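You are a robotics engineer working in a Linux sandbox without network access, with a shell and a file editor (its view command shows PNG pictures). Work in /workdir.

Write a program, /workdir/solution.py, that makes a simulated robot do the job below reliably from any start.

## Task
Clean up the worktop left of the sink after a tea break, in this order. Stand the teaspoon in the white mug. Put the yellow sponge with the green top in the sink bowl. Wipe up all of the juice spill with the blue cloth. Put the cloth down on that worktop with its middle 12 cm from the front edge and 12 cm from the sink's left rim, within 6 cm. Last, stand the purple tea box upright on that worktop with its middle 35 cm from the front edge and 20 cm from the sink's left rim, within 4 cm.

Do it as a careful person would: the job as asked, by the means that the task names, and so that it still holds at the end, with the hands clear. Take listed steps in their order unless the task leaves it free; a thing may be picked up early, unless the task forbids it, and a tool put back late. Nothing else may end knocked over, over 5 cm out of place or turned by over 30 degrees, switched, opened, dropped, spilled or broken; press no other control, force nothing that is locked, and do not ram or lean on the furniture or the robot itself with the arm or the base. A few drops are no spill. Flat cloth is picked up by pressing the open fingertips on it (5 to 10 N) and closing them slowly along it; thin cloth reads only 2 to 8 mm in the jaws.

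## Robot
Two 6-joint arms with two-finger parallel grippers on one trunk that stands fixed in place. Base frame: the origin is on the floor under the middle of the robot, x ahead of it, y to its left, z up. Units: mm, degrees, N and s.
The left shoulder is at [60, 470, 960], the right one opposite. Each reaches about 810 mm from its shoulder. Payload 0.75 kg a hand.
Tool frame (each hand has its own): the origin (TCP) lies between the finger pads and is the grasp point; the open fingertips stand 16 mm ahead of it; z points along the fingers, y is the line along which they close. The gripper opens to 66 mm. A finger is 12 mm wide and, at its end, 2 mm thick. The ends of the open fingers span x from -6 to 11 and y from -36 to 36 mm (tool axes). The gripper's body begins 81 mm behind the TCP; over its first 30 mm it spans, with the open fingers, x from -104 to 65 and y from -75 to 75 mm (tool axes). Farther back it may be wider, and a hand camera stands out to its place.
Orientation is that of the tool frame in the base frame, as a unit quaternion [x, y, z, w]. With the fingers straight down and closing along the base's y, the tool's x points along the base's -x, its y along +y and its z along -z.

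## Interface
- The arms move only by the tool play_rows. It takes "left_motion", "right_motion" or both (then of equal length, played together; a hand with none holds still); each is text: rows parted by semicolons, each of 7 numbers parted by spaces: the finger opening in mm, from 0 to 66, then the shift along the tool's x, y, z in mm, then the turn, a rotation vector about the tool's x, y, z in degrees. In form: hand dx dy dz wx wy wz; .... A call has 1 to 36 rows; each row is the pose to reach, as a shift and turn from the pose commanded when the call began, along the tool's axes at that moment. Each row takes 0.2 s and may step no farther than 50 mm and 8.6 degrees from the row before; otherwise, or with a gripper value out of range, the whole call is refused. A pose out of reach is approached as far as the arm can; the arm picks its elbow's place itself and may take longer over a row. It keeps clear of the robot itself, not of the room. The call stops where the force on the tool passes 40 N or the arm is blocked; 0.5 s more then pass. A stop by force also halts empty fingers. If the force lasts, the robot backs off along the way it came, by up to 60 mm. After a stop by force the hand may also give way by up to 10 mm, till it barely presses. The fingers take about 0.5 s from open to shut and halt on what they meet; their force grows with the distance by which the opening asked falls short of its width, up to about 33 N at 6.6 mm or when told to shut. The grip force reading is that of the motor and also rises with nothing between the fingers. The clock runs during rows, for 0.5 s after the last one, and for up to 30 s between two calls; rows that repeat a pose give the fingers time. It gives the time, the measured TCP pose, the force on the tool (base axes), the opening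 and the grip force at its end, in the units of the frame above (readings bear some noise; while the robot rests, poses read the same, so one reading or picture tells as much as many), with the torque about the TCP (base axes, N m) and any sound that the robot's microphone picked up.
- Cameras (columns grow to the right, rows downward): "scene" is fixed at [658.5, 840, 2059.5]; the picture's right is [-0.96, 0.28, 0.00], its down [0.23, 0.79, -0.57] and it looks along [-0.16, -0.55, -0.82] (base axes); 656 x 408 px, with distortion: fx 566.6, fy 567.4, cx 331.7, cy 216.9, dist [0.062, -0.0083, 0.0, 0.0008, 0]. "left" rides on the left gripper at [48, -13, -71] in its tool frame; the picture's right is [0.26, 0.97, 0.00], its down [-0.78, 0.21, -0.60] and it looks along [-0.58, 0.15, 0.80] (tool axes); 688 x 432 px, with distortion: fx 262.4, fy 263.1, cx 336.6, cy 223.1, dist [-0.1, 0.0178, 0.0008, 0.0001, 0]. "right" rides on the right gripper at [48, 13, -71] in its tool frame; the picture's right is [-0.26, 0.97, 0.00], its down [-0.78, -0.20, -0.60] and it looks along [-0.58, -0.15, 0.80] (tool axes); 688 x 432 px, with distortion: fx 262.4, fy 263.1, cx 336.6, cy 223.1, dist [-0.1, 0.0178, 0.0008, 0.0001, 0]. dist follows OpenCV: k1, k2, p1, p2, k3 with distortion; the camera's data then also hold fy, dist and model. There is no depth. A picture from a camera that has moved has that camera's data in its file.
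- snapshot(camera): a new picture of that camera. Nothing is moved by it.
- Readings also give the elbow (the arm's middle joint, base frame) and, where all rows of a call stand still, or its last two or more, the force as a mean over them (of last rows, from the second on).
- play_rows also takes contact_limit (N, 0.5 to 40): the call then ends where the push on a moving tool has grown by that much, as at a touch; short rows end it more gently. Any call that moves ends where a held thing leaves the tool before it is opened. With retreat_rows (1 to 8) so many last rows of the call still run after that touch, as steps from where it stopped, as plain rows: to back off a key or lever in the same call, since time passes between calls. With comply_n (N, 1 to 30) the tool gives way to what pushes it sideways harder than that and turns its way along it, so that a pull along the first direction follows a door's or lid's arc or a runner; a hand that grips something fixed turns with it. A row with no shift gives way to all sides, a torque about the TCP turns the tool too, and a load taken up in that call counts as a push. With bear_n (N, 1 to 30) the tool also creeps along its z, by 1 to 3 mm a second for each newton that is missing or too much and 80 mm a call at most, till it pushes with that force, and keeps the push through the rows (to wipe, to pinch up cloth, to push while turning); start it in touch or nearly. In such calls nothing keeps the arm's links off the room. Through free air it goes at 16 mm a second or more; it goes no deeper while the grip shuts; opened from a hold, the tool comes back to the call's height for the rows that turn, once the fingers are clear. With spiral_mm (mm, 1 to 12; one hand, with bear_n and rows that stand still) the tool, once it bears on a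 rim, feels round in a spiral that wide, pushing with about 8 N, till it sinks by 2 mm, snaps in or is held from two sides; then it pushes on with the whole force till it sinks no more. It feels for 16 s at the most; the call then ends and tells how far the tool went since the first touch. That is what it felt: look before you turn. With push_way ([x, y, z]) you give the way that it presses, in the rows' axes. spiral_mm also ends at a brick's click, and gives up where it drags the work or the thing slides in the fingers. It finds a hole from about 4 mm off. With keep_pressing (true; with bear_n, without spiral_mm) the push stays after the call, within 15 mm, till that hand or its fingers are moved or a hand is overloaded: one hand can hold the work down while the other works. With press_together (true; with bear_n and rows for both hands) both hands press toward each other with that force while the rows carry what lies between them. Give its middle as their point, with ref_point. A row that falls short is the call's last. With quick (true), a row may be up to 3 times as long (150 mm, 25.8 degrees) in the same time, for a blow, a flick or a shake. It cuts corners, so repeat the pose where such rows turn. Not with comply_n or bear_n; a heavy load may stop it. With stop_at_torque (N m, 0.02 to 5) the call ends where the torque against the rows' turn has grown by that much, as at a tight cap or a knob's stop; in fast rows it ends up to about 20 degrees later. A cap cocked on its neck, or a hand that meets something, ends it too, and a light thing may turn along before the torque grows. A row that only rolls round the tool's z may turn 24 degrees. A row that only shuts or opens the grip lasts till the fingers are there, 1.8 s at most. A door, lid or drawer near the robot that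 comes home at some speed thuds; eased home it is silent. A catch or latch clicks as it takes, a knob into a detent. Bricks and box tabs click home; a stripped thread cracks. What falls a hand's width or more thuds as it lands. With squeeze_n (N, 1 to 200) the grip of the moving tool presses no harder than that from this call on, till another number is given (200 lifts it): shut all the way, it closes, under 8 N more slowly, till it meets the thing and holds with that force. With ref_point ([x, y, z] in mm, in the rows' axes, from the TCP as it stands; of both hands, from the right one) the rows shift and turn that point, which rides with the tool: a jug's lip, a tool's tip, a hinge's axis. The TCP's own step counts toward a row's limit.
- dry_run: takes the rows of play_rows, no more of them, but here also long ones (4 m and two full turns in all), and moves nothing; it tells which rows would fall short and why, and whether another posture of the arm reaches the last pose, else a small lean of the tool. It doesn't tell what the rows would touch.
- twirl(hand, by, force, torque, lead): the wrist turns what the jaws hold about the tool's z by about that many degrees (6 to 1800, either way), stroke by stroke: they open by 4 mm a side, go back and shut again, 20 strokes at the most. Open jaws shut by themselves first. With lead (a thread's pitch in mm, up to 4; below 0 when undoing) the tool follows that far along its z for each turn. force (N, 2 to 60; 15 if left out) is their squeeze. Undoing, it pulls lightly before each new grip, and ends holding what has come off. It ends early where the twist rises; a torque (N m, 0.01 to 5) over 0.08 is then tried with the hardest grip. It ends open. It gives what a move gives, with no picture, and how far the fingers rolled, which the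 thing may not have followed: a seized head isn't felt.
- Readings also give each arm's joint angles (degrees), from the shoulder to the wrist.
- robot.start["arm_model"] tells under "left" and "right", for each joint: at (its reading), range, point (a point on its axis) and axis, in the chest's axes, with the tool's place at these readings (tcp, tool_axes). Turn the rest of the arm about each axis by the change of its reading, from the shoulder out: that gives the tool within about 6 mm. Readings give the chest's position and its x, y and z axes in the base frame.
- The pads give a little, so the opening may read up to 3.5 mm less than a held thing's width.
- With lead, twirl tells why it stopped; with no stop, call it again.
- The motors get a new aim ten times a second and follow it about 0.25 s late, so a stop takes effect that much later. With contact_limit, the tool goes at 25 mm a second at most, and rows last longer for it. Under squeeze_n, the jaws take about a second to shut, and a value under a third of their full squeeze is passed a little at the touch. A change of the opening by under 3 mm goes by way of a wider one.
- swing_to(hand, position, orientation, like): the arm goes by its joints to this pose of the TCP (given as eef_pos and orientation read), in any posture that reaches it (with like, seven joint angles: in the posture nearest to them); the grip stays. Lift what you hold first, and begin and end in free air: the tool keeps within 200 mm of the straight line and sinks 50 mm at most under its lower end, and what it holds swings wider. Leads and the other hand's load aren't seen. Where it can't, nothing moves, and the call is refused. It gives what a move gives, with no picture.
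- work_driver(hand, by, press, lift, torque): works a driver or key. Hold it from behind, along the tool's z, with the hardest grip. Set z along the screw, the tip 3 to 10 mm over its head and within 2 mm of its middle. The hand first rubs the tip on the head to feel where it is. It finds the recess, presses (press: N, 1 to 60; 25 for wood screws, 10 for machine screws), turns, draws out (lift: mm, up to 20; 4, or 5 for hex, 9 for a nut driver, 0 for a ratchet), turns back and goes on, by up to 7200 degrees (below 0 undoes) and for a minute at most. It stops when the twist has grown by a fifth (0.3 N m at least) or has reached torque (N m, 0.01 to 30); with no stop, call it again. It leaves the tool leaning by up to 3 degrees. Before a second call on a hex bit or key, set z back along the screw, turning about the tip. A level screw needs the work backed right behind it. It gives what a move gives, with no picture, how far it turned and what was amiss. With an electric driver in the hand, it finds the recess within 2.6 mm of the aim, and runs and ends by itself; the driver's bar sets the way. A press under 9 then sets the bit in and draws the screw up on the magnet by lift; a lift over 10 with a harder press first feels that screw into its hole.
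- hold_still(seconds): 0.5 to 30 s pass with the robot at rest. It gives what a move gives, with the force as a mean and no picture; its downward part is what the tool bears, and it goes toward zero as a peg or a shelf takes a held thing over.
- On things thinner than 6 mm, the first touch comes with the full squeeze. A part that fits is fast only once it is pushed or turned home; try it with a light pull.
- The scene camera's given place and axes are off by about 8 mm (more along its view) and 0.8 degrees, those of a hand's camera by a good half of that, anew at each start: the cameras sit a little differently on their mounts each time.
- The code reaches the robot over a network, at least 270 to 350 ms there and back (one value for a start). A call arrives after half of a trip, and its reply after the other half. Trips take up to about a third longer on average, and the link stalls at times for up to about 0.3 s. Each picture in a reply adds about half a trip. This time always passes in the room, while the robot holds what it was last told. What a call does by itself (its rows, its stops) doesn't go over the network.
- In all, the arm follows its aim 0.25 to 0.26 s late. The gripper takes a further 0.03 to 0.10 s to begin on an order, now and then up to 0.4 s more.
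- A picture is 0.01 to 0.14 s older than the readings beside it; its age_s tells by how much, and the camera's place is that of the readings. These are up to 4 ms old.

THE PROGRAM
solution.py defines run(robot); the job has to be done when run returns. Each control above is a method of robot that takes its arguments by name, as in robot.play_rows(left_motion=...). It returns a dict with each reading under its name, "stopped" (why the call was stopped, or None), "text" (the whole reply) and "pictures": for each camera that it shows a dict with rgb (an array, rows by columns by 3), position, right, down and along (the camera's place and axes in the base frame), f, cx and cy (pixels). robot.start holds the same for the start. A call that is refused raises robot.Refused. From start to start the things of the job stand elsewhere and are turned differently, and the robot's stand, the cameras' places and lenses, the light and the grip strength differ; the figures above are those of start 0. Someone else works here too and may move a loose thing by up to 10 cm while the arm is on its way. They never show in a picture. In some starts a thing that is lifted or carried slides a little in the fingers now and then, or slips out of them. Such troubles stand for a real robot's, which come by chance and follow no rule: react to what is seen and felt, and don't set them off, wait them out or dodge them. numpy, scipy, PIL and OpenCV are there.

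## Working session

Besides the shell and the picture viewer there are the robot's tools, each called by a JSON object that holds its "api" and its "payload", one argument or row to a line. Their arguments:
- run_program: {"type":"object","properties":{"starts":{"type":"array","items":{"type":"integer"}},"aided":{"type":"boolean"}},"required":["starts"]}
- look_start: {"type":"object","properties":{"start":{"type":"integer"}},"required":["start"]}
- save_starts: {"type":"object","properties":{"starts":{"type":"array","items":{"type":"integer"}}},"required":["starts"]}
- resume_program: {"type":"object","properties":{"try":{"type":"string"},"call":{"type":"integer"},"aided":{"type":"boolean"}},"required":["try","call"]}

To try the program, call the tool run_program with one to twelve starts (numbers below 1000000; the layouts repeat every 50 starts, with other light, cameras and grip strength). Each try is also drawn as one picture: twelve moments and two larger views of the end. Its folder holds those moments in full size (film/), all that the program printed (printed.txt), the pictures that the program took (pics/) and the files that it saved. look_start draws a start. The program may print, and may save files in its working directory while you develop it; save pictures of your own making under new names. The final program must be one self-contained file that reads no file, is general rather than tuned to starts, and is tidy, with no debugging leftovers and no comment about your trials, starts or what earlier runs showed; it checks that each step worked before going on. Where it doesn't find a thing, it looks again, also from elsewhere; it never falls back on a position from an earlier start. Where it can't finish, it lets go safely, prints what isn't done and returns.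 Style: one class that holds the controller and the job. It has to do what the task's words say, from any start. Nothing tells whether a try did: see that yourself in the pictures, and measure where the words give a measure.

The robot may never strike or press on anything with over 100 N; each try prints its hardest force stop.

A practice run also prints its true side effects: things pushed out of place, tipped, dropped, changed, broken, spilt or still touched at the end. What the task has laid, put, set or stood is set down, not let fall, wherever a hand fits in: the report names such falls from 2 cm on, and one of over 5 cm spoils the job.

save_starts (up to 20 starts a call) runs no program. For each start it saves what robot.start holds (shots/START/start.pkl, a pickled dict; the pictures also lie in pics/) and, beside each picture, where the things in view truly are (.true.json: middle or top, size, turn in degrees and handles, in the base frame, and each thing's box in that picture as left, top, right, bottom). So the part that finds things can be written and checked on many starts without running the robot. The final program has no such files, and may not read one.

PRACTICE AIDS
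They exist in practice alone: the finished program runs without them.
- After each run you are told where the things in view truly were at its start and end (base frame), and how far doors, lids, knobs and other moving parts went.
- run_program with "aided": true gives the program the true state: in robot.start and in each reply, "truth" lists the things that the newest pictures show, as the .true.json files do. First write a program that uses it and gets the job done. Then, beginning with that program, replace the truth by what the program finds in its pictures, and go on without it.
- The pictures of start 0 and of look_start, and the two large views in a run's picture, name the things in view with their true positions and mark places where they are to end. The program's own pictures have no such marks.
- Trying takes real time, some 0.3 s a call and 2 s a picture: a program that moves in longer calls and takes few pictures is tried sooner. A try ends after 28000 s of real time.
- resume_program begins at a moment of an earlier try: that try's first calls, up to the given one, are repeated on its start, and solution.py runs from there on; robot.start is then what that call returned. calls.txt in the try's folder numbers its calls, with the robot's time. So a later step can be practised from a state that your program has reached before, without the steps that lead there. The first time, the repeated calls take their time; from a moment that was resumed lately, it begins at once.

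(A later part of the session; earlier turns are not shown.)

```bash
cd /workdir && sed -n 1,480p solution.py
```

```text
"""Clears the worktop after a tea break: spoon, sponge, spill, cloth, tea box."""
from collections import namedtuple
from itertools import product

import cv2
import numpy as np
from scipy import ndimage
from scipy.optimize import least_squares
from scipy.spatial import ConvexHull
from scipy.spatial.transform import Rotation

# Where things are to end: mm from the front edge and from the sink's left rim.
CLOTH_GOAL, BOX_GOAL = (120, 120), (350, 200)
SINK_DEPTH = 138
ATTEMPTS = 6

HANDS = ("left", "right")
OTHER = {"left": "right", "right": "left"}
JOINTS = [0, 1, 3, 4, 5, 6]
UP = np.array([0.0, 0.0, 1.0])
# Degrees by which the joints trail their command: against their motion, and under the arm's weight.
FRICTION = np.array([0.11, 0.45, 0.34, 0.12, 0.18, 0.17])
SAG = np.array([0.0, 0.05, 0.4, 0.0, 0.0, 0.0])
SHOULDER_FRICTION_PER_MM, SHOULDER_SAG_PER_MM = 0.00102, 0.00247
# The straighter the elbow (degrees), the more of the joints' friction reads as a force on the tool.
LEAST_ELBOW, EASY_ELBOW = 39.0, 52.0
# Likely errors of an arm: six joints (degrees), camera place (mm), camera axes (degrees), shoulder place (mm).
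OFFSET_SPREAD = [1.5, 0.4, 0.5, 3, 3, 3, 5, 5, 6, 0.4, 0.4, 0.4, 3, 3, 2]
# Straight edges of the outline of an open finger, in the tool frame.
FINGER_EDGES = np.array([[[14.5, 48.3, -15], [8.9, 37.3, 12]],
                         [[5.5, 33.0, 15.7], [1.0, 33.0, 15.7]],
                         [[-2.7, 33.3, 12], [-12.4, 36.0, -15]]])
# Views of the first look round: x, y, z, heading of the hand, outward lean, sideways lean.
SURVEY = {
    "left": [(330, 330, 1140, 10, 0, 0), (330, 150, 1140, -10, 5, 0), (420, 110, 1080, -70, 5, 12),
             (480, 300, 1130, -100, 5, -5), (400, 420, 1080, -50, -8, 10), (520, 260, 1100, -20, 20, -10),
             (470, 160, 1105, 50, 12, 0), (420, 260, 1070, 100, -5, 10), (380, 200, 1150, 25, 10, -12)],
    "right": [(310, -330, 1140, 0, 0, 0), (420, -200, 1090, -70, 0, 10), (330, -130, 1130, -15, 5, -10),
              (400, -20, 1090, 20, 20, 8), (460, -160, 1115, 90, 12, 0), (380, -120, 1060, 130, -5, -10),
              (350, -250, 1120, 55, 10, 10)],
}
PARK = {"left": (270, 480, 1130), "right": (270, -420, 1130)}

# What a pixel shows. GREY is the warm grey of china, steel and tea bags; BARE is the bluish worktop;
# a STREAK is too thin to show a tint of its own.
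HIDDEN, BARE, GREY, BROWN, JUICE, YELLOW, GREEN, BLUE, PURPLE, STREAK = range(10)
# Corners of a shut finger's cross-sections from its tip to its root, in the tool frame.
FINGER = np.array([[[x, y, z] for x in span for y in (0, thick)] for z, span, thick in
                   ((16.5, (-3, 10), 3), (-15, (-13, 15), 16), (-45, (-23, 23), 30), (-75, (-30, 30), 40))], float)
# The middle of the fingertips, and where they touch the worktop when the hand leans.
FINGERTIP, LEANING_TIP = np.array([[3.0, 0.0, 16.0], [8.0, 0.0, 16.0]])
CELL = 4.0
GRID = np.dstack([*np.mgrid[180:900:CELL, -520:760:CELL], np.zeros((180, 320))])


def slab(length, width, height, corner=1.0, ahead=0.0):
    """Points round a level rectangle with round corners."""
    around = np.radians(np.arange(11.25, 360, 22.5))
    ways = np.c_[np.cos(around), np.sin(around)]
    flat = np.sign(ways) * [length / 2 - corner, width / 2 - corner] + corner * ways + [ahead, 0]
    flat = np.concatenate([np.linspace(a, b, int(np.linalg.norm(b - a) / 20) + 1, endpoint=False)
                           for a, b in zip(flat, np.roll(flat, -1, 0))])
    return np.c_[flat, np.full(len(flat), height)]


def solid(*slabs):
    return np.concatenate([slab(*sizes) for sizes in slabs])


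# Each thing as layers: the colours of a layer, and the convex pieces whose outline has these colours.
THINGS = {
    "tea box": [([GREY, BROWN, JUICE, PURPLE], [solid((136, 64, 0), (136, 64, 35), (139, 56, 77))]),
                ([GREY, BROWN, JUICE], [solid((137, 54, 77))])],
    "mug": [([GREY, BROWN], [solid((74, 74, 3, 37), (78, 78, 40, 39), (78, 78, 94, 39)),
                             solid((26, 12, 82, 4, 50), (36, 12, 73, 4, 54)),
                             solid((10, 12, 73, 4, 67), (10, 12, 52, 4, 73), (10, 12, 36, 4, 68)),
                             solid((10, 12, 36, 4, 68), (14, 12, 12, 4, 42))])],
    "sponge": [([GREEN, YELLOW], [solid((92, 62, 2, 5), (92, 62, 30, 5))])],
    "spoon": [([GREY, BROWN, STREAK], [solid((47, 8, 8, 4), (32, 28, 7, 14)),
                                       solid((4, 4, 10, 2, -22), (8, 4, 13, 2, -33), (8, 4, 8, 2, -62)),
                                       solid((8, 6, 7, 3, -70), (8, 8, 5, 3, -92), (8, 7, 2, 3, -108))])],
}
# What shows of a spoon that stands in the mug, from the mug's foot.
SPOON_HANDLE = [([GREY, BROWN, STREAK], [solid((4, 6, 100, 2, 37), (4, 7, 127, 2, 49))])]
SPONGE_ON_ITS_SIDE = [([GREEN, YELLOW], [solid((92, 30, 2, 5), (92, 30, 64, 5))])]
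# The rail, the camera bar and the wrist of a hand, in the tool frame.
HAND = solid((64, 150, -81, 8), (64, 150, -115, 8), (169, 70, -81, 8, -20), (169, 70, -125, 8, -20),
             (8, 60, -58, 3, 61), (20, 60, -70, 3, 57), (80, 80, -160, 40), (80, 80, -200, 40), (80, 80, -235, 40))
# The plate and the post on which an arm stands, from its shoulder.
STAND = [solid((400, 1000, -120, 1, -60), (400, 1000, -70, 1, -60)), solid((200, 200, -70, 100), (130, 130, 45, 65))]
# How each part is gripped: the thing that it belongs to, the opening on the way to it,
# how far over the grip the fingers are clear of it, the squeeze, and the least width that it reads.
Grip = namedtuple("Grip", "thing opening hover squeeze least")
GRIPS = {"spoon": Grip("spoon", 28.0, 20, 200, 0.7), "spoon's neck": Grip("spoon", 61.0, 20, 200, 0.7),
         "sponge": Grip("sponge", 66.0, 35, 4, 15.0), "cloth": Grip("cloth", 66.0, 20, 200, 1.2),
         "tea box": Grip("tea box", 66.0, 38, 18, 54.0)}
# Where a hand takes the spoon by its handle, and the room that it needs there, from the spoon's bowl.
HAND_ON_SPOON = np.r_[[FINGERTIP], HAND, solid((28, 60, -15), (46, 88, -45))] * [1, 1, -1] + [-89, 0, 16]
# The room that the handle of a spoon in the mug may take.
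SPOON_IN_MUG = solid((78, 78, 94, 39), (120, 120, 130, 60), (90, 90, 142, 45))


class TeaBreakCleaner:
    """The controller of both arms, the perception and the job. What goes amiss raises a RuntimeError."""

    def __init__(self, robot):
        self.robot = robot
        self.state = robot.start
        self.model, self.mount, self.offset, self.opening, self.fingers = {}, {}, {}, {}, {}
        self.aim, self.way, self.attitudes = {}, {}, {}
        self.views, self.cast, self.places, self.load = [], {}, {}, {}
        self.cloth = self.spill = self.soiled = self.corner = self.worktop = self.sink = None
        self.shapes, self.wanted = dict(THINGS, handle=SPOON_HANDLE), list(THINGS)
        self.top, self.attempt = 850.0, 0
        chest, axes = np.array(self.state["chest position"]), np.array(self.state["chest axes"])
        for hand in HANDS:
            given = self.state["arm_model"][hand]
            axis = np.array(given["axis"])[JOINTS] @ axes
            self.model[hand] = dict(
                at=np.array(given["at"])[JOINTS], range=np.array(given["range"])[JOINTS],
                point=np.array(given["point"])[JOINTS] @ axes + chest,
                axis=axis / np.linalg.norm(axis, axis=1, keepdims=True),
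                tcp=np.array(given["tcp"]) @ axes + chest, tool=self.frame(np.array(given["tool_axes"]) @ axes))
            self.model[hand]["upright"] = self.chain(hand, np.zeros(6))
            place, turn = self.read_pose(hand)
            picture = self.state["pictures"][hand]
            self.mount[hand] = (turn.T @ (picture["position"] - place), turn.T @ self.camera_axes(picture))
            self.offset[hand] = np.zeros(15)
            self.opening[hand] = 66.0
            self.aim[hand], self.way[hand], self.attitudes[hand] = self.motors(hand), np.zeros(6), turn

    # ------------------------------------------------------------------ geometry

    @staticmethod
    def turn(vector):
        """Rotation matrices of rotation vectors in degrees."""
        return Rotation.from_rotvec(vector, degrees=True).as_matrix()

    @staticmethod
    def turn_vector(matrix):
        return Rotation.from_matrix(matrix).as_rotvec(degrees=True)

    @staticmethod
    def frame(axes):
        """The rotation matrix nearest to three rounded axes."""
        u, _, vt = np.linalg.svd(np.array(axes, float).T)
        return u @ vt

    def camera_axes(self, picture):
        return self.frame([picture["right"], picture["down"], picture["along"]])

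    @staticmethod
    def heading(degrees):
        return np.array([np.cos(np.radians(degrees)), np.sin(np.radians(degrees)), 0.0])

    @staticmethod
    def angle(vector):
        return np.degrees(np.arctan2(vector[1], vector[0]))

    def bearing(self, hand, place):
        """Direction from the shoulder to a place, seen from above."""
        return self.angle(np.asarray(place[:2]) - self.model[hand]["point"][0, :2])

    def attitude(self, heading, lean=0.0, toward=None):
        """Fingers down with the camera facing `heading`, then leant so that they point `toward`."""
        toward = heading if toward is None else toward
        return self.turn(lean * self.heading(toward - 90)) @ self.turn(heading * UP) @ np.diag([-1.0, 1.0, -1.0])

    # ---------------------------------------------------------------- kinematics

    def chain(self, hand, joints):
        """Tool place and axes, joint axes and joint points for joint angles (..., 6)."""
        model = self.model[hand]
        change = np.asarray(joints) - model["at"]
        turns = self.turn((change[..., None] * model["axis"]).reshape(-1, 3)).reshape(change.shape + (3, 3))
        total = np.broadcast_to(np.eye(3), change.shape[:-1] + (3, 3))
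        place, axes, points = np.zeros(change.shape[:-1] + (3,)), [], []
        for j, link in enumerate(np.diff(model["point"], axis=0, prepend=0)):
            place = place + total @ link
            points.append(place)
            axes.append(total @ model["axis"][j])
            total = total @ turns[..., j, :, :]
        place = place + total @ (model["tcp"] - model["point"][-1])
        return place, total @ model["tool"], np.stack(axes, -2), np.stack(points, -2)

    def solve(self, hand, place, turn):
        """The elbow-up joint angles for a tool pose; the arm is stretched toward one that lies too far."""
        tcp, _, axes, (_, shoulder, elbow, _, wrist, _) = self.model[hand]["upright"]
        upper, fore, tool = np.linalg.norm([elbow - shoulder, wrist - elbow, tcp - wrist], axis=1)
        x, y, z = place - tool * turn[:, 2] - shoulder
        bend = np.arccos(min((x * x + y * y + z * z - upper ** 2 - fore ** 2) / (2 * upper * fore), 1))
        lift = np.arctan2(np.hypot(x, y), z) - np.arctan2(fore * np.sin(bend), upper + fore * np.cos(bend))
        swing, kink = np.arctan2(y, x), np.arcsin((elbow - shoulder)[0] / upper)
        rest = Rotation.from_euler("ZY", [swing, lift + bend]).as_matrix().T @ turn
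        joints = [swing, lift - kink, bend + kink, np.arctan2(rest[1, 2], rest[0, 2]),
                  np.arccos(min(rest[2, 2], 1)), np.arctan2(rest[2, 1], -rest[2, 0])]
        return np.degrees(joints) * axes.sum(1).round()

    def posture(self, hand, place, turn, near=None, elbow=LEAST_ELBOW):
        """Motor angles that truly put the tool at a pose, with the wrist as in `near`; None if there are none."""
        joints = self.solve(hand, place - self.offset[hand][12:], turn)
        both = np.array([joints, joints * [1, 1, 1, 1, -1, 1] + [0, 0, 0, 180, 0, 180]]) - self.offset[hand][:6]
        both = (both + 180) % 360 - 180
        motors = both[int(abs(joints[3]) > 130) if near is None else np.abs(both - near)[:, 3].argmin()]
        low, high = self.model[hand]["range"].T
        inside = np.all(motors > low + 3) and np.all(motors < high - 3) and motors[2] > elbow
        return motors if inside and (near is None or np.abs(motors - near).max() < 180) else None

    def read_pose(self, hand):
        turn = Rotation.from_quat(self.state[hand + "_orientation"]).as_matrix()
        return np.array(self.state[hand + "_eef_pos"]), turn

    def motors(self, hand, pose=None):
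        """Motor angles, made finer by the read tool pose."""
        joints = np.array(self.state[hand + "_joint angles"])[JOINTS]
        place, turn = pose or self.read_pose(hand)
        for _ in range(2):
            now, now_turn, axes, points = self.chain(hand, joints)
            error = np.r_[place - now, 200 * np.radians(self.turn_vector(turn @ now_turn.T))]
            slopes = np.c_[np.cross(axes, now - points), 200 * axes]
            joints = joints + np.degrees(np.linalg.solve(slopes @ slopes.T + 100 * np.eye(6), slopes @ error))
        return joints

    def pose(self, hand):
        """Where the tool truly is."""
        place, turn = self.chain(hand, self.motors(hand) + self.offset[hand][:6])[:2]
        return place + self.offset[hand][12:], turn

    # -------------------------------------------------------------------- motion

    def command(self, hand, joints, way):
        """The tool pose to ask for, so that joints which turn `way` come to rest at these angles."""
        reach = np.linalg.norm((self.chain(hand, joints)[0] - self.model[hand]["point"][0])[:2])
        friction, sag = FRICTION.copy(), SAG.copy()
        friction[1] += SHOULDER_FRICTION_PER_MM * reach
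        sag[1] += SHOULDER_SAG_PER_MM * reach
        return joints + way * friction - sag

    def play(self, hand, path, rest=0, **options):
        """Runs the motors through a list of angles, a row each."""
        anchor, way = self.aim[hand], self.way[hand]
        stages = [(anchor, way)]
        for joints in path:
            moved = np.abs(joints - anchor) > 0.06
            new_way, anchor = np.where(moved, np.sign(joints - anchor), way), np.where(moved, joints, anchor)
            if np.any(new_way[1:3] != way[1:3]):
                stages.append((stages[-1][0], new_way))
            way = new_way
            stages.append((joints, way))
        stages += stages[-1:] * rest
        stops = 0
        while len(stages) > 1:
            places, turns = self.chain(hand, np.array([self.command(hand, *stage) for stage in stages[:37]]))[:2]
            rows = np.c_[(places - places[0]) @ turns[0], self.turn_vector(turns[0].T @ turns)][1:]
            rows = rows[np.cumsum(np.linalg.norm(rows[:, 3:], axis=1) > 160) == 0]
            text = "; ".join(" ".join(f"{value:.2f}" for value in (self.opening[hand], *row)) for row in rows)
            self.state = self.robot.play_rows(**{hand + "_motion": text}, **options)
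            stop = self.state["stopped"]
            place, turn = self.read_pose(hand)
            misses = np.linalg.norm(places - place, axis=1) + 200 * np.linalg.norm(turns - turn, axis=(1, 2))
            reached = misses.argmin()
            if stop:
                stops, stages = stops + 1, [(self.motors(hand), np.zeros(6))] + stages[reached:]
            elif "out of reach" in self.state["text"]:
                # A row may fall short where the wrist passes through straight; other rows get past that.
                stops, stages, now = stops + 1, stages[min(reached + 4, len(stages) - 1):], self.motors(hand)
                detour = [now, *self.route(hand, now, stages[0][0], 16 / stops)[:-1]]
                stages = [(joints, stages[0][1]) for joints in detour] + stages
            else:
                stages = stages[len(rows):]
            self.aim[hand], self.way[hand] = stages[0]
            # Fingers that sink into something soft, and the friction of a stretched arm, set off stops in vain.
            if stops > 3 or stop and len(path) and not ("force" in stop and self.aim[hand][2] < EASY_ELBOW):
                self.attitudes[hand] = self.pose(hand)[1]
                raise RuntimeError(f"the {hand} arm was stopped: {stop or 'a pose is out of reach'}")
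            if hand in self.load and not self.holds(hand):
                self.attitudes[hand] = self.pose(hand)[1]
                raise RuntimeError(f"the {self.load[hand]['name']} has left the fingers")

    def route(self, hand, start, goal, step=35.0, bow=0.0):
        """Motor angles, `step` mm or 7 degrees apart, that take the tool along a line bowed to its left.

        A load whose tilt matters keeps it on the way, if it has about the same one at both ends.
        """
        share = np.linspace(0, 1, 40)[:, None]
        joints = start + share * (goal - start) + self.offset[hand][:6]
        places, turns = self.chain(hand, joints)[:2]
        span, ups = places[-1] - places[0], turns[:, 2]
        line = places[0] + share * span + bow * np.sin(np.pi * share) * self.heading(self.angle(span) + 90)
        if hand in self.load and self.load[hand]["name"] != "sponge" and ups[0] @ ups[-1] > 0.8:
            ups = ups[0] + share * (ups[-1] - ups[0])
        for _ in range(8):
            places, turns, axes, points = self.chain(hand, joints)
            errors = np.c_[line - places, 200 * np.cross((turns @ ups[..., None])[..., 0], UP)]
            slopes = np.dstack([np.cross(axes, places[:, None] - points), 200 * axes * [1, 1, 0]])
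            change = np.linalg.solve(slopes @ slopes.transpose(0, 2, 1) + 900 * np.eye(6), slopes @ errors[..., None])
            joints = joints + np.degrees(change[..., 0])
        swings = np.linalg.norm(self.turn_vector(turns[1:] @ turns[:-1].transpose(0, 2, 1)), axis=1)
        lengths = np.linalg.norm(np.diff(places, axis=0), axis=1)
        rows = np.r_[0, np.cumsum(np.max([lengths / step, swings / 7, np.abs(np.diff(joints[:, 3])) / 8], 0) + 1e-6)]
        marks = np.linspace(0, rows[-1], int(rows[-1]) + 2)[1:]
        return np.array([np.interp(marks, rows, angles) for angles in joints.T]).T - self.offset[hand][:6]

    def move(self, hand, place, turn=None, step=35.0, pressing=False, **options):
        """Takes the tool straight to a pose. A pressing tool goes on from where it was sent, not from where it is."""
        if not pressing:
            self.aim[hand] = self.motors(hand)
        turn = self.attitudes[hand] if turn is None else turn
        goal = self.posture(hand, place, turn, self.aim[hand], LEAST_ELBOW - 10)
        if goal is None:
            raise RuntimeError(f"the {hand} hand cannot reach {np.round(place)}")
        self.attitudes[hand] = turn
        self.play(hand, self.route(hand, self.aim[hand], goal, step), **options)

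    def settle(self, hand, place):
        """Comes down to a place in two moves, so that the second mends what the soft joints leave of the first."""
        for height in (6, 0):
            self.move(hand, place + height * UP, step=8, rest=1)

    def press(self, hand, place, lowest, lag=4.0):
        """Lowers the tool from the place that it was last sent to, till something holds it back by `lag` mm.

        Gives the place that it is sent to then, or None where it gets to the lowest height unhindered.
        """
        aim, least = np.array(place, float), np.inf
        while True:
            height = self.pose(hand)[0][2]
            least = min(least, height - aim[2])
            if height - aim[2] > least + lag:
                return aim
            if height < lowest + 1:
                return None
            aim[2] -= 3
            self.move(hand, aim, rest=1, pressing=True)

    def lower(self, hand, place, start, early):
        """Lowers the tool from a height over a place till it bears; gives the place that it is sent to then."""
        self.move(hand, place + start * UP, step=8, rest=1)
        aim = self.press(hand, place + start * UP, place[2] - 12)
        if self.pose(hand)[0][2] > place[2] + early:
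            # A touch that comes this early may be no more than the joints' friction.
            aim = self.press(hand, aim, place[2] - 12)
        return aim

    def grip(self, hand, opening, rows=1, **options):
        """Sets the opening of the fingers with the arm at rest."""
        self.opening[hand] = opening
        self.play(hand, [], rest=rows, **options)

    def width(self, hand):
        return self.state[hand + "_gripper_width"]

    # ------------------------------------------------------------------ planning

    def body(self, hand, motors, opening=None, loaded=True):
        """Points on the hand, its load and the forearm, for a list of motor angles."""
        places, turns, _, points = self.chain(hand, np.array(motors) + self.offset[hand][:6])
        half = (self.width(hand) if opening is None else opening) / 2
        finger = np.linspace(FINGER[:-1], FINGER[1:], 3).reshape(-1, 3) + [0, half, 0]
        own = [HAND, finger, finger * [1, -1, 1]]
        own += [self.load[hand]["points"]] if loaded and hand in self.load else []
        cloud = places[:, None] + np.concatenate(own) @ turns.transpose(0, 2, 1)
        forearm = np.linspace(points[:, 2], points[:, 4], 12) - 45 * UP
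        return np.r_[cloud.reshape(-1, 3), forearm.reshape(-1, 3)] + self.offset[hand][12:]

    def obstacles(self, hand, but=None):
        """The bounding planes of each piece that a hand has to keep clear of."""
        pieces = self.pieces(but) + [piece + self.model[hand]["point"][1] for piece in STAND]
        if "mug" in self.places and "spoon" not in [*self.places, *(load["name"] for load in self.load.values())]:
            pieces += self.placed([SPOON_IN_MUG], self.places["mug"])
        if hand == "right" and self.sink is not None:
            pieces += [self.spot(*np.meshgrid(depths, lefts, (-200, 0))).reshape(-1, 3)
                       for depths, lefts in (((0, self.sink + 40), (-600, 0)), ((0, 600), (-55, 0)))]
        other = self.body(OTHER[hand], [self.motors(OTHER[hand])])
        return ([np.unique(ConvexHull(piece).equations.round(3), axis=0) for piece in pieces]
                + [ConvexHull(other[::7]).equations - [0, 0, 0, 30]])

    @staticmethod
    def clearance(points, obstacles):
        return min(((points @ planes[:, :3].T + planes[:, 3]).max(1).min() for planes in obstacles), default=np.inf)

    def lifted(self, hand, place, turn, height, near=None, elbow=EASY_ELBOW):
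        """The place at a height over this one, drawn toward the shoulder as far as the arm needs."""
        for inward in range(0, 300, 6):
            above = np.r_[place[:2], max(height, place[2])] - inward * self.heading(self.bearing(hand, place))
            if self.posture(hand, above, turn, near, elbow) is not None:
                return above
        raise RuntimeError(f"the {hand} hand cannot get above {np.round(place)}")

    def raised(self, hand, motors, height):
        """The motor angles that take the tool up to a height from these."""
        place, turn = self.chain(hand, motors + self.offset[hand][:6])[:2]
        place = place + self.offset[hand][12:]
        elbow = np.interp(height - place[2], (20, 120), (min(motors[2] - 1, LEAST_ELBOW), EASY_ELBOW))
        return self.posture(hand, self.lifted(hand, place, turn, height, motors, elbow), turn, motors, elbow)

    def rise(self, hand, by, step=15.0):
        place, turn = self.pose(hand)[0], self.attitudes[hand]
        self.move(hand, self.lifted(hand, place, turn, place[2] + by, self.motors(hand), LEAST_ELBOW - 2), turn, step)

    def travel(self, hand, place, turn, step=35.0, near=None):
        """Takes the tool to a pose, round the things on the way or as far over them as it has to be."""
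        ends = self.motors(hand), self.posture(hand, place, turn, near)
        if ends[1] is None:
            raise RuntimeError(f"the {hand} hand cannot reach {np.round(place)}")
        obstacles, (low, high) = self.obstacles(hand), self.model[hand]["range"].T
        levels, best, most = (self.pose(hand)[0][2], place[2]), None, -np.inf
        first, last = (min(self.clearance(self.body(hand, [end]), obstacles) - 3, 12) for end in ends)
        heights = np.arange(min(levels), max(self.top + 280, *levels) + 1, 20)
        for height, bow in product(heights, (0, 50, -50) if hand in self.load else (0,)):
            tops = [self.raised(hand, end, height) for end in ends]
            legs = [(self.route(hand, ends[0], tops[0], step), first)] if height > levels[0] else []
            legs.append((self.route(hand, *tops, step, bow), 15))
            legs += [(self.route(hand, tops[1], ends[1], step), last)] if height > levels[1] else []
            path = np.concatenate([leg for leg, _ in legs])
            margin = min(*(self.clearance(self.body(hand, leg), obstacles) - room for leg, room in legs),
                         5 * np.minimum(path - low, high - path).min(),
                         2 * (path[:, 2].min() - min(ends[0][2], ends[1][2], tops[0][2], tops[1][2], EASY_ELBOW) + 3))
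            if margin > most:
                best, most = path, margin
            if margin > 0:
                break
        self.aim[hand], self.attitudes[hand] = ends[0], turn
        self.play(hand, best, rest=1)

    def park(self, hand):
        if np.linalg.norm(self.pose(hand)[0] - PARK[hand]) > 40:
            self.travel(hand, np.array(PARK[hand]), self.attitude(0), step=40)

    def choose(self, hand, options, obstacles, room=15.0, **form):
        """Of options (cost, turn, places), the cheapest that is in easy reach and has room; None if there is none.

        Each new attempt at a step weighs them a little differently.
        """
        best, least = None, np.inf
        whims = np.random.default_rng(self.attempt).uniform(0, 1.5 * self.attempt, len(options))
        for cost, index in sorted((option[0] + whim, i) for i, (option, whim) in enumerate(zip(options, whims))):
            if cost >= least:
                break
            _, turn, places = options[index]
            motors = [None]
            for place in places:
                motors.append(self.posture(hand, place, turn, motors[-1]))
                if motors[-1] is None:
                    break
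            else:
                _, _, elbow, twist, bend, roll = np.abs(motors[1:]).T
                strains = [EASY_ELBOW - elbow.min(), elbow.max() - 138, 20 - bend.min(), roll.max() - 143]
                cost += (np.maximum(strains, 0) ** 2).sum() / 30 + 0.02 * (twist.max() + roll.max())
                if cost < least:
                    free = self.clearance(self.body(hand, motors[1:], **form), obstacles)
                    cost += max(room - free, 0) ** 2 / 8
                    if cost < least and free > -12:
                        best, least = (cost, turn, places), cost
        return best

    # ------------------------------------------------------------------- cameras

    def look(self, hand):
        """A new view of a hand's camera."""
        view = dict(self.robot.snapshot(camera=hand)["pictures"][hand], hand=hand, opening=self.width(hand))
        shift, axes = self.mount[hand]
        turn = self.camera_axes(view) @ axes.T
        view["motors"] = self.motors(hand, (view["position"] - turn @ shift, turn))
        view["eye"], view["axes"] = self.camera_pose(hand, view["motors"], self.offset[hand])
        return view

    def true_mount(self, hand, offset):
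        shift, axes = self.mount[hand]
        return shift + offset[6:9], self.turn(offset[9:12]) @ axes

    def camera_pose(self, hand, motors, offset):
        place, turn = self.chain(hand, motors + offset[:6])[:2]
        shift, axes = self.true_mount(hand, offset)
        return place + offset[12:] + turn @ shift, turn @ axes

    @staticmethod
    def project(view, points, camera=None):
        """Pixels (..., 2) of points (..., 3); far outside the picture for what is out of view."""
        eye, axes = camera or (view["eye"], view["axes"])
```

```bash
cd /workdir && sed -n 480,930p solution.py
```

```text
        eye, axes = camera or (view["eye"], view["axes"])
        local = (points - eye) @ axes
        depth = np.maximum(local[..., 2], 1e-3)
        x, y = local[..., 0] / depth, local[..., 1] / depth
        k1, k2, p1, p2, k3 = view.get("dist", np.zeros(5))
        r2 = np.minimum(x * x + y * y, 9.0)
        radial = 1 + r2 * (k1 + r2 * (k2 + r2 * k3))
        u = view["f"] * (x * radial + 2 * p1 * x * y + p2 * (r2 + 2 * x * x)) + view["cx"]
        v = view.get("fy", view["f"]) * (y * radial + p1 * (r2 + 2 * y * y) + 2 * p2 * x * y) + view["cy"]
        return np.where((r2 < 9.0)[..., None], np.stack([u, v], -1), -1e4)

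    @staticmethod
    def rays(view, pixels):
        """Unit rays of pixels, in the camera's axes."""
        lens = np.array([[view["f"], 0, view["cx"]], [0, view.get("fy", view["f"]), view["cy"]], [0, 0, 1]])
        flat = cv2.undistortPointsIter(np.asarray(pixels, float).reshape(-1, 1, 2), lens,
                                       np.array(view.get("dist", np.zeros(5)), float), None, None, (3, 50, 1e-6))
        rays = np.c_[flat.reshape(-1, 2), np.ones(len(flat))]
        return rays / np.linalg.norm(rays, axis=1, keepdims=True)

    # --------------------------------------------------------------- calibration

    def survey(self):
        """Looks at the worktop from several sides with either hand, and from other places at each new attempt."""
        self.views, whims = [], np.random.default_rng(self.attempt)
        for hand in ("right", "left"):
            self.park(OTHER[hand])
            for stand in SURVEY[hand]:
                change = min(self.attempt, 2) * whims.uniform(-1, 1, 6) * [15, 20, 0, 10, 0, 0]
                x, y, z, heading, outward, sideways = stand + change
                bearing = self.bearing(hand, (x, y))
                turn = self.turn(sideways * self.heading(bearing)) @ self.attitude(heading, outward, bearing)
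                self.travel(hand, self.lifted(hand, (x, y, z), turn, z), turn, step=40)
                self.views.append(self.look(hand))

    def find_fingers(self, hand):
        """A picture in which only the open fingers are dark; stores where they hide the view."""
        light = np.percentile([v["rgb"].max(2) for v in self.views if v["hand"] == hand], 80, axis=0)
        dark = ndimage.binary_opening(light < 0.42 * np.percentile(light, 80), iterations=2)
        labels = ndimage.label(dark)[0]
        self.fingers[hand] = ndimage.binary_dilation(dark & np.isin(labels, labels[-3]), iterations=5)
        return ndimage.gaussian_filter(light, 0.7)

    def match_views(self):
        """Pairs of views and their rays that show the same feature."""
        sift, found = cv2.SIFT_create(0, 3, 0.008, 12), []
        for view in self.views:
            grey = (255 * (cv2.cvtColor(view["rgb"], cv2.COLOR_RGB2GRAY) / 255) ** 0.6).astype(np.uint8)
            keys = [k for k in sift.detect(grey, (~self.fingers[view["hand"]]).astype(np.uint8)) if k.size < 14]
            keys, marks = sift.compute(grey, keys)
            found.append((self.rays(view, np.array([k.pt for k in keys]) - 0.25),
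                          np.sqrt(marks / marks.sum(1, keepdims=True))))
        pairs, rays = [], []
        for i, (rays_i, marks_i) in enumerate(found):
            for j, (rays_j, marks_j) in enumerate(found[:i]):
                distance = np.sqrt(np.maximum(2 - 2 * marks_i @ marks_j.T, 0))
                best, (first, second) = distance.argmin(1), np.partition(distance, 1, axis=1)[:, :2].T
                good = (first < 0.75 * second) & (distance.argmin(0)[best] == np.arange(len(best)))
                pairs += [(i, j)] * good.sum()
                rays.append(np.stack([rays_i[good], rays_j[best[good]]], 1))
        return np.array(pairs), np.concatenate(rays)

    def finger_outline(self, hand, light, reach):
        """Points on the fingers' edges, the pixels where they show and the edges' normals there."""
        share = np.linspace(0, 1, 8)[:, None, None]
        points = (FINGER_EDGES[:, 0] + share * (FINGER_EDGES[:, 1] - FINGER_EDGES[:, 0])).reshape(-1, 3)
        along = np.tile(FINGER_EDGES[:, 1] - FINGER_EDGES[:, 0], (8, 1))
        points, along = np.r_[points, points * [1, -1, 1]], np.r_[along, along * [-1, 1, -1]]
        view, camera = self.robot.start["pictures"][hand], self.true_mount(hand, self.offset[hand])
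        pixels = self.project(view, points, camera)
        normals = (self.project(view, points + 0.01 * along, camera) - pixels)[:, ::-1] * [-1, 1]
        normals /= np.linalg.norm(normals, axis=1, keepdims=True)
        steps = np.arange(-reach, reach, 0.1)
        lines = pixels[:, None] + steps[:, None] * normals[:, None]
        slope = np.gradient(ndimage.map_coordinates(light, [lines[..., 1], lines[..., 0]]), axis=1)
        return points, pixels + steps[slope.argmax(1), None] * normals, normals

    def calibrate(self):
        """Fits the joints' offsets and the cameras' mounts so that all views and the fingers agree."""
        light = {hand: self.find_fingers(hand) for hand in HANDS}
        pairs, rays = self.match_views()
        own = {hand: np.array([v["hand"] == hand for v in self.views]) for hand in HANDS}
        motors = np.array([v["motors"] for v in self.views])
        spread = np.tile(OFFSET_SPREAD, 2)

        def mismatch(offsets):
            eyes, axes = np.zeros((len(motors), 3)), np.zeros((len(motors), 3, 3))
            for hand, offset in zip(HANDS, offsets.reshape(2, -1)):
                eyes[own[hand]], axes[own[hand]] = self.camera_pose(hand, motors[own[hand]], offset)
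            sight = np.einsum("nkij,nkj->nki", axes[pairs], rays)
            normals = np.cross((eyes[pairs[:, 1]] - eyes[pairs[:, 0]])[:, None], sight)
            return self.views[0]["f"] * (normals[:, 0] * sight[:, 1]).sum(1) / np.linalg.norm(normals, axis=(1, 2))

        def errors(offsets, outlines, tolerance):
            parts = [mismatch(offsets)]
            for hand, offset, (points, pixels, normals) in zip(HANDS, offsets.reshape(2, -1), outlines):
                shown = self.project(self.robot.start["pictures"][hand], points, self.true_mount(hand, offset))
                parts.append(((shown - pixels) * normals).sum(1))
            misses = np.concatenate(parts) / tolerance
            return np.r_[tolerance * np.sign(misses) * np.sqrt(np.log1p(misses ** 2)), offsets / spread]

        offsets = np.zeros(len(spread))
        for reach, tolerance in ((35, 6.0), (15, 2.0), (4, 0.7)):
            outlines = [self.finger_outline(hand, light[hand], reach) for hand in HANDS]
            offsets = least_squares(errors, offsets, x_scale=spread, max_nfev=30, args=(outlines, tolerance)).x
            self.offset = dict(zip(HANDS, offsets.reshape(2, -1)))
        if (np.abs(mismatch(offsets)) < 1.5).sum() < 150:
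            self.offset = {hand: np.zeros(15) for hand in HANDS}
            raise RuntimeError("the views of the hand cameras do not agree")
        self.apply_offsets()

    def apply_offsets(self):
        for view in self.views:
            view["eye"], view["axes"] = self.camera_pose(view["hand"], view["motors"], self.offset[view["hand"]])
        self.attitudes = {hand: self.pose(hand)[1] for hand in HANDS}

    def level_arms(self):
        """Mends each arm's height, so that its views of the flat spill agree best at the height of the worktop."""
        heights = np.arange(-8.0, 9.0)
        for hand in HANDS:
            views, blurs = [view for view in self.views if view["hand"] == hand], []
            for height in heights:
                share = np.nan_to_num(self.share(views, [JUICE, BROWN], height))[self.soiled]
                blurs.append((share * (1 - share)).sum() / (share.sum() + 1) + 1e-4 * height ** 2)
            self.offset[hand][14] -= heights[np.argmin(blurs)]
        self.apply_offsets()

    # ---------------------------------------------------------------- perception

    def flat(self, view, picture, height=0.0):
        """What a picture shows of each cell of the grid, at a height over the worktop."""
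        pixels = self.project(view, GRID + (self.top + height) * UP).astype(np.float32)
        return cv2.remap(picture.astype(np.float32), pixels, None, cv2.INTER_LINEAR)

    def outline(self, view, pieces, camera=None):
        """The pixels that convex pieces cover."""
        covered = np.zeros(view["rgb"].shape[:2], np.uint8)
        for piece in pieces:
            pixels = self.project(view, piece, camera)
            pixels = pixels[pixels[:, 0] > -5e3]
            if len(pixels) > 2:
                cv2.fillConvexPoly(covered, cv2.convexHull(np.int32(16 * pixels)), 1, shift=4)
        return covered

    @staticmethod
    def tints(view):
        """Brightness, redness and blueness of each pixel, as logarithms."""
        red, green, blue = cv2.split(np.log(cv2.GaussianBlur(view["rgb"].astype(np.float32), (0, 0), 0.8) + 4))
        return np.dstack([green, red - green, blue - green])

    def learn_casts(self):
        """Takes the worktop's tint in each camera as its white."""
        middle = (np.abs(GRID[..., 0] - 560) < 180) & (np.abs(GRID[..., 1] - 300) < 300)
        for hand in HANDS:
            seen = np.concatenate([self.flat(v, self.tints(v))[middle] for v in self.views if v["hand"] == hand])
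            self.cast[hand] = np.median(seen[seen[:, 0] > 4], axis=0)

    def colours(self, view):
        """What each pixel of a view shows."""
        if "colours" not in view:
            hand = view["hand"]
            light, red, blue = cv2.split(self.tints(view) - self.cast[hand])
            hue, strength = np.degrees(np.arctan2(blue, red)), np.hypot(red, blue)
            around = np.log(cv2.medianBlur(view["rgb"][..., 1].copy(), 25) + 4.0) - self.cast[hand][0]
            dark = cv2.morphologyEx(np.uint8((light < -1) & (strength < 0.2)), cv2.MORPH_OPEN, np.ones((17, 17)))
            finger = np.concatenate([np.linspace(*ends, 4) for ends in zip(FINGER, FINGER[1:])])
            finger = np.hstack([finger[1:], finger[:-1]]) + [0, view["opening"] / 2, 0]
            dark |= self.outline(view, [*finger, *finger * [1, -1, 1]], self.true_mount(hand, self.offset[hand]))
            streak = (strength < 0.1) & (np.abs(light - around) > 0.15)
            colours = np.select(
                [cv2.dilate(dark, np.ones((7, 7))) > 0,
                 (strength > 0.28) & (hue > -148) & (hue < -122), (strength > 0.32) & (hue >= -122) & (hue < -66),
                 (strength > 0.36) & (hue >= -66) & (hue < -35), (strength > 0.2) & (hue >= -66) & (hue < -20),
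                 (strength > 0.1) & (hue >= -20) & (hue < 85), (strength > 0.2) & (hue >= 85) & (hue < 140),
                 (red - blue > 0.06) & (hue > -85) & (hue < -20) | streak & (red - blue > 0.02),
                 streak, strength < 0.1],
                [HIDDEN, GREEN, YELLOW, JUICE, BROWN, PURPLE, BLUE, GREY, STREAK, BARE], HIDDEN).astype(np.uint8)
            # Juice blotches the cloth purple and brown.
            near_blue = cv2.GaussianBlur(np.float32(colours == BLUE), (0, 0), 14) > 0.04
            colours[near_blue & np.isin(colours, [PURPLE, BROWN, JUICE])] = BLUE
            view["colours"] = colours
        return view["colours"]

    def share(self, views, colours, height=0.0):
        """For each cell, the share of the views that show it in these colours; NaN where none shows it."""
        shown = sum(self.flat(view, np.isin(self.colours(view), colours), height) for view in views)
        seen = sum(self.flat(view, self.colours(view) != HIDDEN, height) for view in views)
        return np.where(seen > 0.5, shown / np.maximum(seen, 0.5), np.nan)

    def find_worktop(self):
        """Finds the worktop's front edge and the corner that it makes with the line of the sink's left rim."""
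        rise = seen = 0
        for view in self.views:
            light = self.flat(view, np.where(self.fingers[view["hand"]], np.nan, self.tints(view)[..., 0]))
            step = np.gradient(np.where(ndimage.binary_erosion(light > 1), light, np.nan), axis=0)
            rise, seen = rise + np.clip(np.nan_to_num(step), -0.1, 0.1), seen + np.isfinite(step)
        edge, slope, y = np.meshgrid(np.arange(200, 480.0), np.arange(-0.2, 0.2, 0.004), np.arange(-450, 600, 10.0))
        lines = self.read(rise / (seen + 2), np.stack([edge + slope * y, y], -1)).sum(-1)
        best = np.unravel_index(lines.argmax(), lines.shape)
        self.corner = np.array([edge[best][0], 0, self.top])
        self.worktop = self.turn(-np.degrees(np.arctan(slope[best][0])) * UP)
        depths, lefts = np.mgrid[-40:680.0, -350:250.0]
        steel = self.read(np.nan_to_num(self.share(self.views, [GREY])), self.spot(depths, lefts))
        rim = np.convolve(steel[270:480].mean(0), np.repeat([-1, 1], 60), "valid")
        if rim.max() < 35:
            raise RuntimeError("the sink's left rim is not to be seen")
        self.corner = self.spot(0, lefts[0, rim.argmax() + 60])
        across = steel[:, max(rim.argmax() - 140, 0):max(rim.argmax() - 80, 1)].mean(1)
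        self.sink = depths[np.convolve(across, np.repeat([1, -1], 60), "valid")[:250].argmax() + 60, 0]

    @staticmethod
    def read(cells, places):
        """The values of a map of the grid at places."""
        index = (places[..., :2] - GRID[0, 0, :2]) / CELL
        return ndimage.map_coordinates(cells, np.moveaxis(index, -1, 0), order=1)

    @staticmethod
    def largest(cells):
        """The largest connected patch of these cells."""
        labels = ndimage.label(cells)[0]
        return labels == 1 + np.argmax(np.bincount(labels.ravel(), minlength=2)[1:])

    def spot(self, depth, left, height=0.0):
        """The place that lies so far from the front edge, from the sink's left rim and over the worktop."""
        return self.corner + np.stack(np.broadcast_arrays(depth, left, height), -1) @ self.worktop.T

    def depth(self, places):
        """How far places lie behind the worktop's front edge."""
        return (places - self.corner) @ self.worktop[:, 0]

    def placed(self, pieces, pose):
        """The pieces of a thing at a pose: the x, y and z of its foot and its heading."""
        turn = self.turn(pose[3] * UP)
        return [piece @ turn.T + pose[:3] for piece in pieces]

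    def pieces(self, but=None):
        """The convex pieces of all that is known to be on the worktop."""
        pieces = [piece for name, pose in self.places.items() if name != but
                  for piece in self.placed(self.shapes[name][0][1], pose)]
        if self.cloth is not None and but != "cloth":
            rim = self.cloth[ConvexHull(self.cloth[:, :2]).vertices]
            pieces.append(np.r_[rim, rim + 35 * UP])
        return pieces

    def evidence(self, view, name):
        """For each layer of a thing: 1 where a pixel speaks for it, below 0 where it speaks against it."""
        colours = self.colours(view)
        unknown = cv2.dilate(self.outline(view, self.pieces(name)), np.ones((7, 7))) > 0
        if "doubtful" not in view:
            tiles = [self.spot(depth + np.array([0, 0, 50, 50]), left + np.array([0, 50, 0, 50]))
                     for depth in range(0, 600, 50) for left in range(-495, 800, 50) if left > 0 or depth < 90]
            fringe = cv2.morphologyEx(np.uint8(np.isin(colours, [JUICE, YELLOW])), cv2.MORPH_OPEN, np.ones((7, 7)))
            plain = self.outline(view, tiles) > cv2.dilate(fringe, np.ones((15, 15)))
            view["doubtful"] = np.isin(colours, [GREY, STREAK]) & ~plain
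        layers = []
        for own, _ in self.shapes[name]:
            weights = np.full(10, -0.4, np.float32)
            weights[[HIDDEN, BLUE, BARE, STREAK]], weights[own] = (0, 0, -1, -1), 1
            layers.append(np.where(unknown | view["doubtful"] & (GREY in own), 0, weights[colours]))
        return [cv2.GaussianBlur(layer, (0, 0), 1.2) for layer in layers]

    def guesses(self, name, views, proofs, level, region):
        """A few rough poses at which the footprint of a thing covers most of its colours."""
        pieces = self.shapes[name][0][1]
        height = max(piece[:, 2].max() for piece in pieces)
        heights = level - self.top + (np.array([0.15, 0.5, 0.95]) if height > 20 else np.array([0.9])) * height
        maps = np.array([[self.flat(view, proof[0], z) for z in heights] for view, proof in zip(views, proofs)])
        evidence = (maps.sum(0) / (np.abs(maps).sum(0) + 0.5)).mean(0)
        for heading in range(0, 360, 10):
            footprint = np.zeros((71 * 4, 71 * 4), np.float32)
            for piece in self.placed(pieces, np.array([0, 0, 0, heading])):
                cv2.fillConvexPoly(footprint, cv2.convexHull(np.int32(piece[:, 1::-1] * 4 / CELL + 142)), 1)
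            footprint = cv2.resize(footprint, (71, 71), interpolation=cv2.INTER_AREA)
            kernel = cv2.GaussianBlur(footprint, (0, 0), 0.8) - 0.9 * cv2.GaussianBlur(footprint, (0, 0), 4)
            match = np.where(region, cv2.filter2D(evidence, -1, kernel), -np.inf)
            yield np.array([*GRID[np.unravel_index(match.argmax(), match.shape)][:2], level, heading])

    def support(self, name, pose, views, proofs):
        """How much of a thing the views show at a pose, and how well that agrees with its colours (-1 to 1)."""
        pieces = self.placed(self.shapes[name][0][1], pose)[:1 if name == "mug" else None]
        points = np.concatenate([part * piece + (1 - part) * piece.mean(0) for piece in pieces for part in (0.3, 0.7)])
        votes = np.array([ndimage.map_coordinates(proof[0], self.project(view, points).T[::-1], order=1)
                          for view, proof in zip(views, proofs)])
        return (np.abs(votes).max(0) > 0.05).mean(), votes.sum() / (np.abs(votes).sum() + 1)

    def locate(self, name, views, near=None):
        """The pose at which the outline of a thing fits the views; None if they do not show it well."""
        if near is None:
            level, region = self.top, np.abs(self.depth(GRID) - 240) < 250
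        else:
            level, region = near[2], np.linalg.norm(GRID[..., :2] - near[:2], axis=2) < 150
        proofs = [self.evidence(view, name) for view in views]
        others = [ConvexHull(piece).equations for piece in self.pieces(name)]

        def merit(pose):
            free = self.clearance(np.concatenate(self.placed(self.shapes[name][0][1], pose)), others)
            return free > -6, self.fit(name, pose, views, proofs)

        pose = max(self.guesses(name, views, proofs, level, region), key=merit)
        views, proofs = zip(*sorted(zip(views, proofs), key=lambda pair: self.fit(name, pose, *zip(pair)))[-5:])
        pose = self.refine(name, pose, views, proofs)
        pose = max((pose + [0, 0, 0, by] for by in range(0, 360, 2)), key=merit)
        pose = self.refine(name, pose, views, proofs)
        shown, agreement = self.support(name, pose, views, proofs)
        return pose if shown > 0.6 and agreement > (0.45 if name == "spoon" else 0.65) else None

    def fit(self, name, pose, views, proofs):
        """The sum of the evidence within the outline of a thing."""
        total = 0.0
        for layer, (_, pieces) in enumerate(self.shapes[name]):
            pieces = self.placed(pieces, pose)
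            for view, proof in zip(views, proofs):
                cover = self.outline(view, pieces)
                total += cv2.mean(proof[layer], cover)[0] * cv2.countNonZero(cover)
        return total

    def refine(self, name, pose, views, proofs):
        best = self.fit(name, pose, views, proofs)
        for size in (4, 2, 1, 0.5):
            while True:
                ways = np.r_[self.turn(pose[3] * UP).T[:2] @ np.eye(3, 4), [[0, 0, 0, 1]]]
                trials = pose + size * np.r_[ways, -ways]
                fits = [self.fit(name, trial, views, proofs) for trial in trials]
                if max(fits) <= best:
                    break
                best, pose = max(fits), trials[np.argmax(fits)]
        return pose

    def find_cloth(self, views):
        """The places on the worktop that the cloth covers; None unless the views show nearly all of it."""
        blue = self.share(views, [BLUE], 12)
        cells = ndimage.binary_closing((blue > 0.5) & (GRID[..., 1] < 650), iterations=5)
        cells = self.largest(ndimage.binary_opening(ndimage.binary_fill_holes(cells), iterations=2))
        border = ndimage.binary_dilation(cells, iterations=2) & ~cells
        if cells.sum() * CELL ** 2 > 4000 and np.isnan(blue[border]).mean() < 0.25:
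            return GRID[cells] + self.top * UP
        return None

    def find_juice(self, views, stains=(JUICE, BROWN)):
        """Notes where juice is left; what the views hide counts as it was."""
        covers = self.pieces() + [self.body(hand, [self.motors(hand)]) for hand in self.load]
        shown = seen = 0
        for view in views:
            colours = self.colours(view)
            cloth = cv2.morphologyEx(np.uint8(colours == BLUE), cv2.MORPH_CLOSE, np.ones((35, 35)))
            free = (cv2.dilate(self.outline(view, covers) | cloth, np.ones((13, 13))) == 0) & (colours != HIDDEN)
            shown, seen = shown + self.flat(view, free & np.isin(colours, stains)), seen + self.flat(view, free)
        depth, left = np.moveaxis((GRID - self.corner) @ self.worktop[:, :2], -1, 0)
        cells = (shown > 0.6 * np.maximum(seen, 0.6)) & (depth > 15) & (depth < 490) & (left > 12) & (left < 600)
        if self.soiled is not None:
            self.spill = (cells | self.spill & (seen < 0.6)) & self.soiled
        elif self.largest(cells).sum() * CELL ** 2 > 400:
            self.soiled = ndimage.distance_transform_edt(~self.largest(cells)) * CELL < 70
            self.spill = cells & self.soiled
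            self.level_arms()

    def fit_sponge(self, shape):
        """How well the look round agrees with the sponge lying in this way."""
        self.shapes["sponge"] = shape
        pose = self.locate("sponge", self.views)
        proofs = [self.evidence(view, "sponge") for view in self.views]
        return -np.inf if pose is None else self.fit("sponge", pose, self.views, proofs)

    def take_stock(self):
        """Looks round and finds everything that is still of concern."""
        self.survey()
        if not self.cast:
            self.calibrate()
            self.learn_casts()
        if self.sink is None:
            self.find_worktop()
        self.places, self.cloth = {}, self.find_cloth(self.views)
        if self.attempt and "sponge" in self.wanted:
            self.shapes["sponge"] = max(THINGS["sponge"], SPONGE_ON_ITS_SIDE, key=self.fit_sponge)
        for name in self.wanted:
            pose = self.locate(name, self.views)
            if pose is not None:
                self.places[name] = pose
        self.find_juice(self.views)

    def where(self, name):
        if name not in self.places:
            raise RuntimeError(f"the {name} is not to be seen")
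        return self.places[name]

    def glance(self, hand):
        """A new view; follows the things that it shows to have left their places."""
        view = self.look(hand)
        if hand in self.load:
            return view
        for name, pose in list(self.places.items()):
            shown, agreement = self.support(name, pose, [view], [self.evidence(view, name)])
            if name != "spoon" and shown > 0.5 and agreement < 0.3:
                pose = self.locate(name, [view], pose)
                if pose is None:
                    raise RuntimeError(f"the {name} has left its place")
                self.places[name] = pose
        return view

    def behold(self, hand, place, turn, distance=130.0):
        """A view of a place from a distance along the fingers."""
        stand, obstacles = place - distance * turn[:, 2] + 15 * turn[:, 0], self.obstacles(hand)
        for height in stand[2] + np.arange(0, 160, 20):
            above = self.lifted(hand, stand, turn, height)
            if self.clearance(self.body(hand, [self.posture(hand, above, turn)]), obstacles) > 25:
                break
        self.travel(hand, above, turn)
        return self.glance(hand)

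    def watch(self, place, stand):
        """A view of a place from the right hand, which stays clear of the left one."""
        heading = self.angle(place - stand)
        slope = np.degrees(np.arctan2(np.linalg.norm((place - stand)[:2]) + 80, stand[2] - place[2] + 15))
        turn = self.attitude(heading, min(slope - 12, 58))
        self.travel("right", self.lifted("right", stand, turn, stand[2]), turn)
        return self.glance("right")

    # ------------------------------------------------------------------ handling

    def holds(self, hand):
        return hand in self.load and self.width(hand) > GRIPS[self.load[hand]["name"]].least

    def take(self, hand, name, points, home):
        """Notes what the shut fingers hold and where it came from."""
        place, turn = self.pose(hand)
        self.load[hand] = dict(name=name, points=(points - place) @ turn, foot=(home[:3] - place) @ turn,
                               place=place, turn=turn, home=home)
        if not self.holds(hand):
            raise RuntimeError(f"the fingers have missed the {name}")
        self.places.pop(name, None)

    def let_go(self, hand, opening=66.0):
        self.load.pop(hand, None)
        self.grip(hand, opening, 2, squeeze_n=200)

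    def grasps(self, hand, part):
        """Ways to grip a part, as (cost, turn, places)."""
        pose = self.where(GRIPS[part].thing)
        options, axis = [], self.heading(pose[3])
        if part == "spoon":
            insertions = {}
            for flip, lean in product((0, 180), range(-30, 41, 10)):
                bowl = FINGERTIP + 82 * axis @ self.attitude(pose[3] + flip, lean, pose[3])
                insertions[flip, lean] = (self.plan_insertion(hand, bowl) or [70])[0]
            for (flip, lean), insertion in insertions.items():
                base = insertion - min(insertions.values())
                base += 0.1 * abs(lean - 10) + 0.01 * min(lean, 0) ** 2 + (0 if flip else 3)
                # Skewed fingers turn the spoon into line, but fingers that lean sideways may roll it onto its edge.
                for along, side, skew in product((86, 78), (-6, 0, 6), (-10, 0, 10)):
                    turn = self.turn(side * axis) @ self.attitude(pose[3] + flip + skew, lean, pose[3] + skew)
                    cost = base + 0.25 * side ** 2 + 0.03 * skew ** 2 + 0.6 * (86 - along)
```

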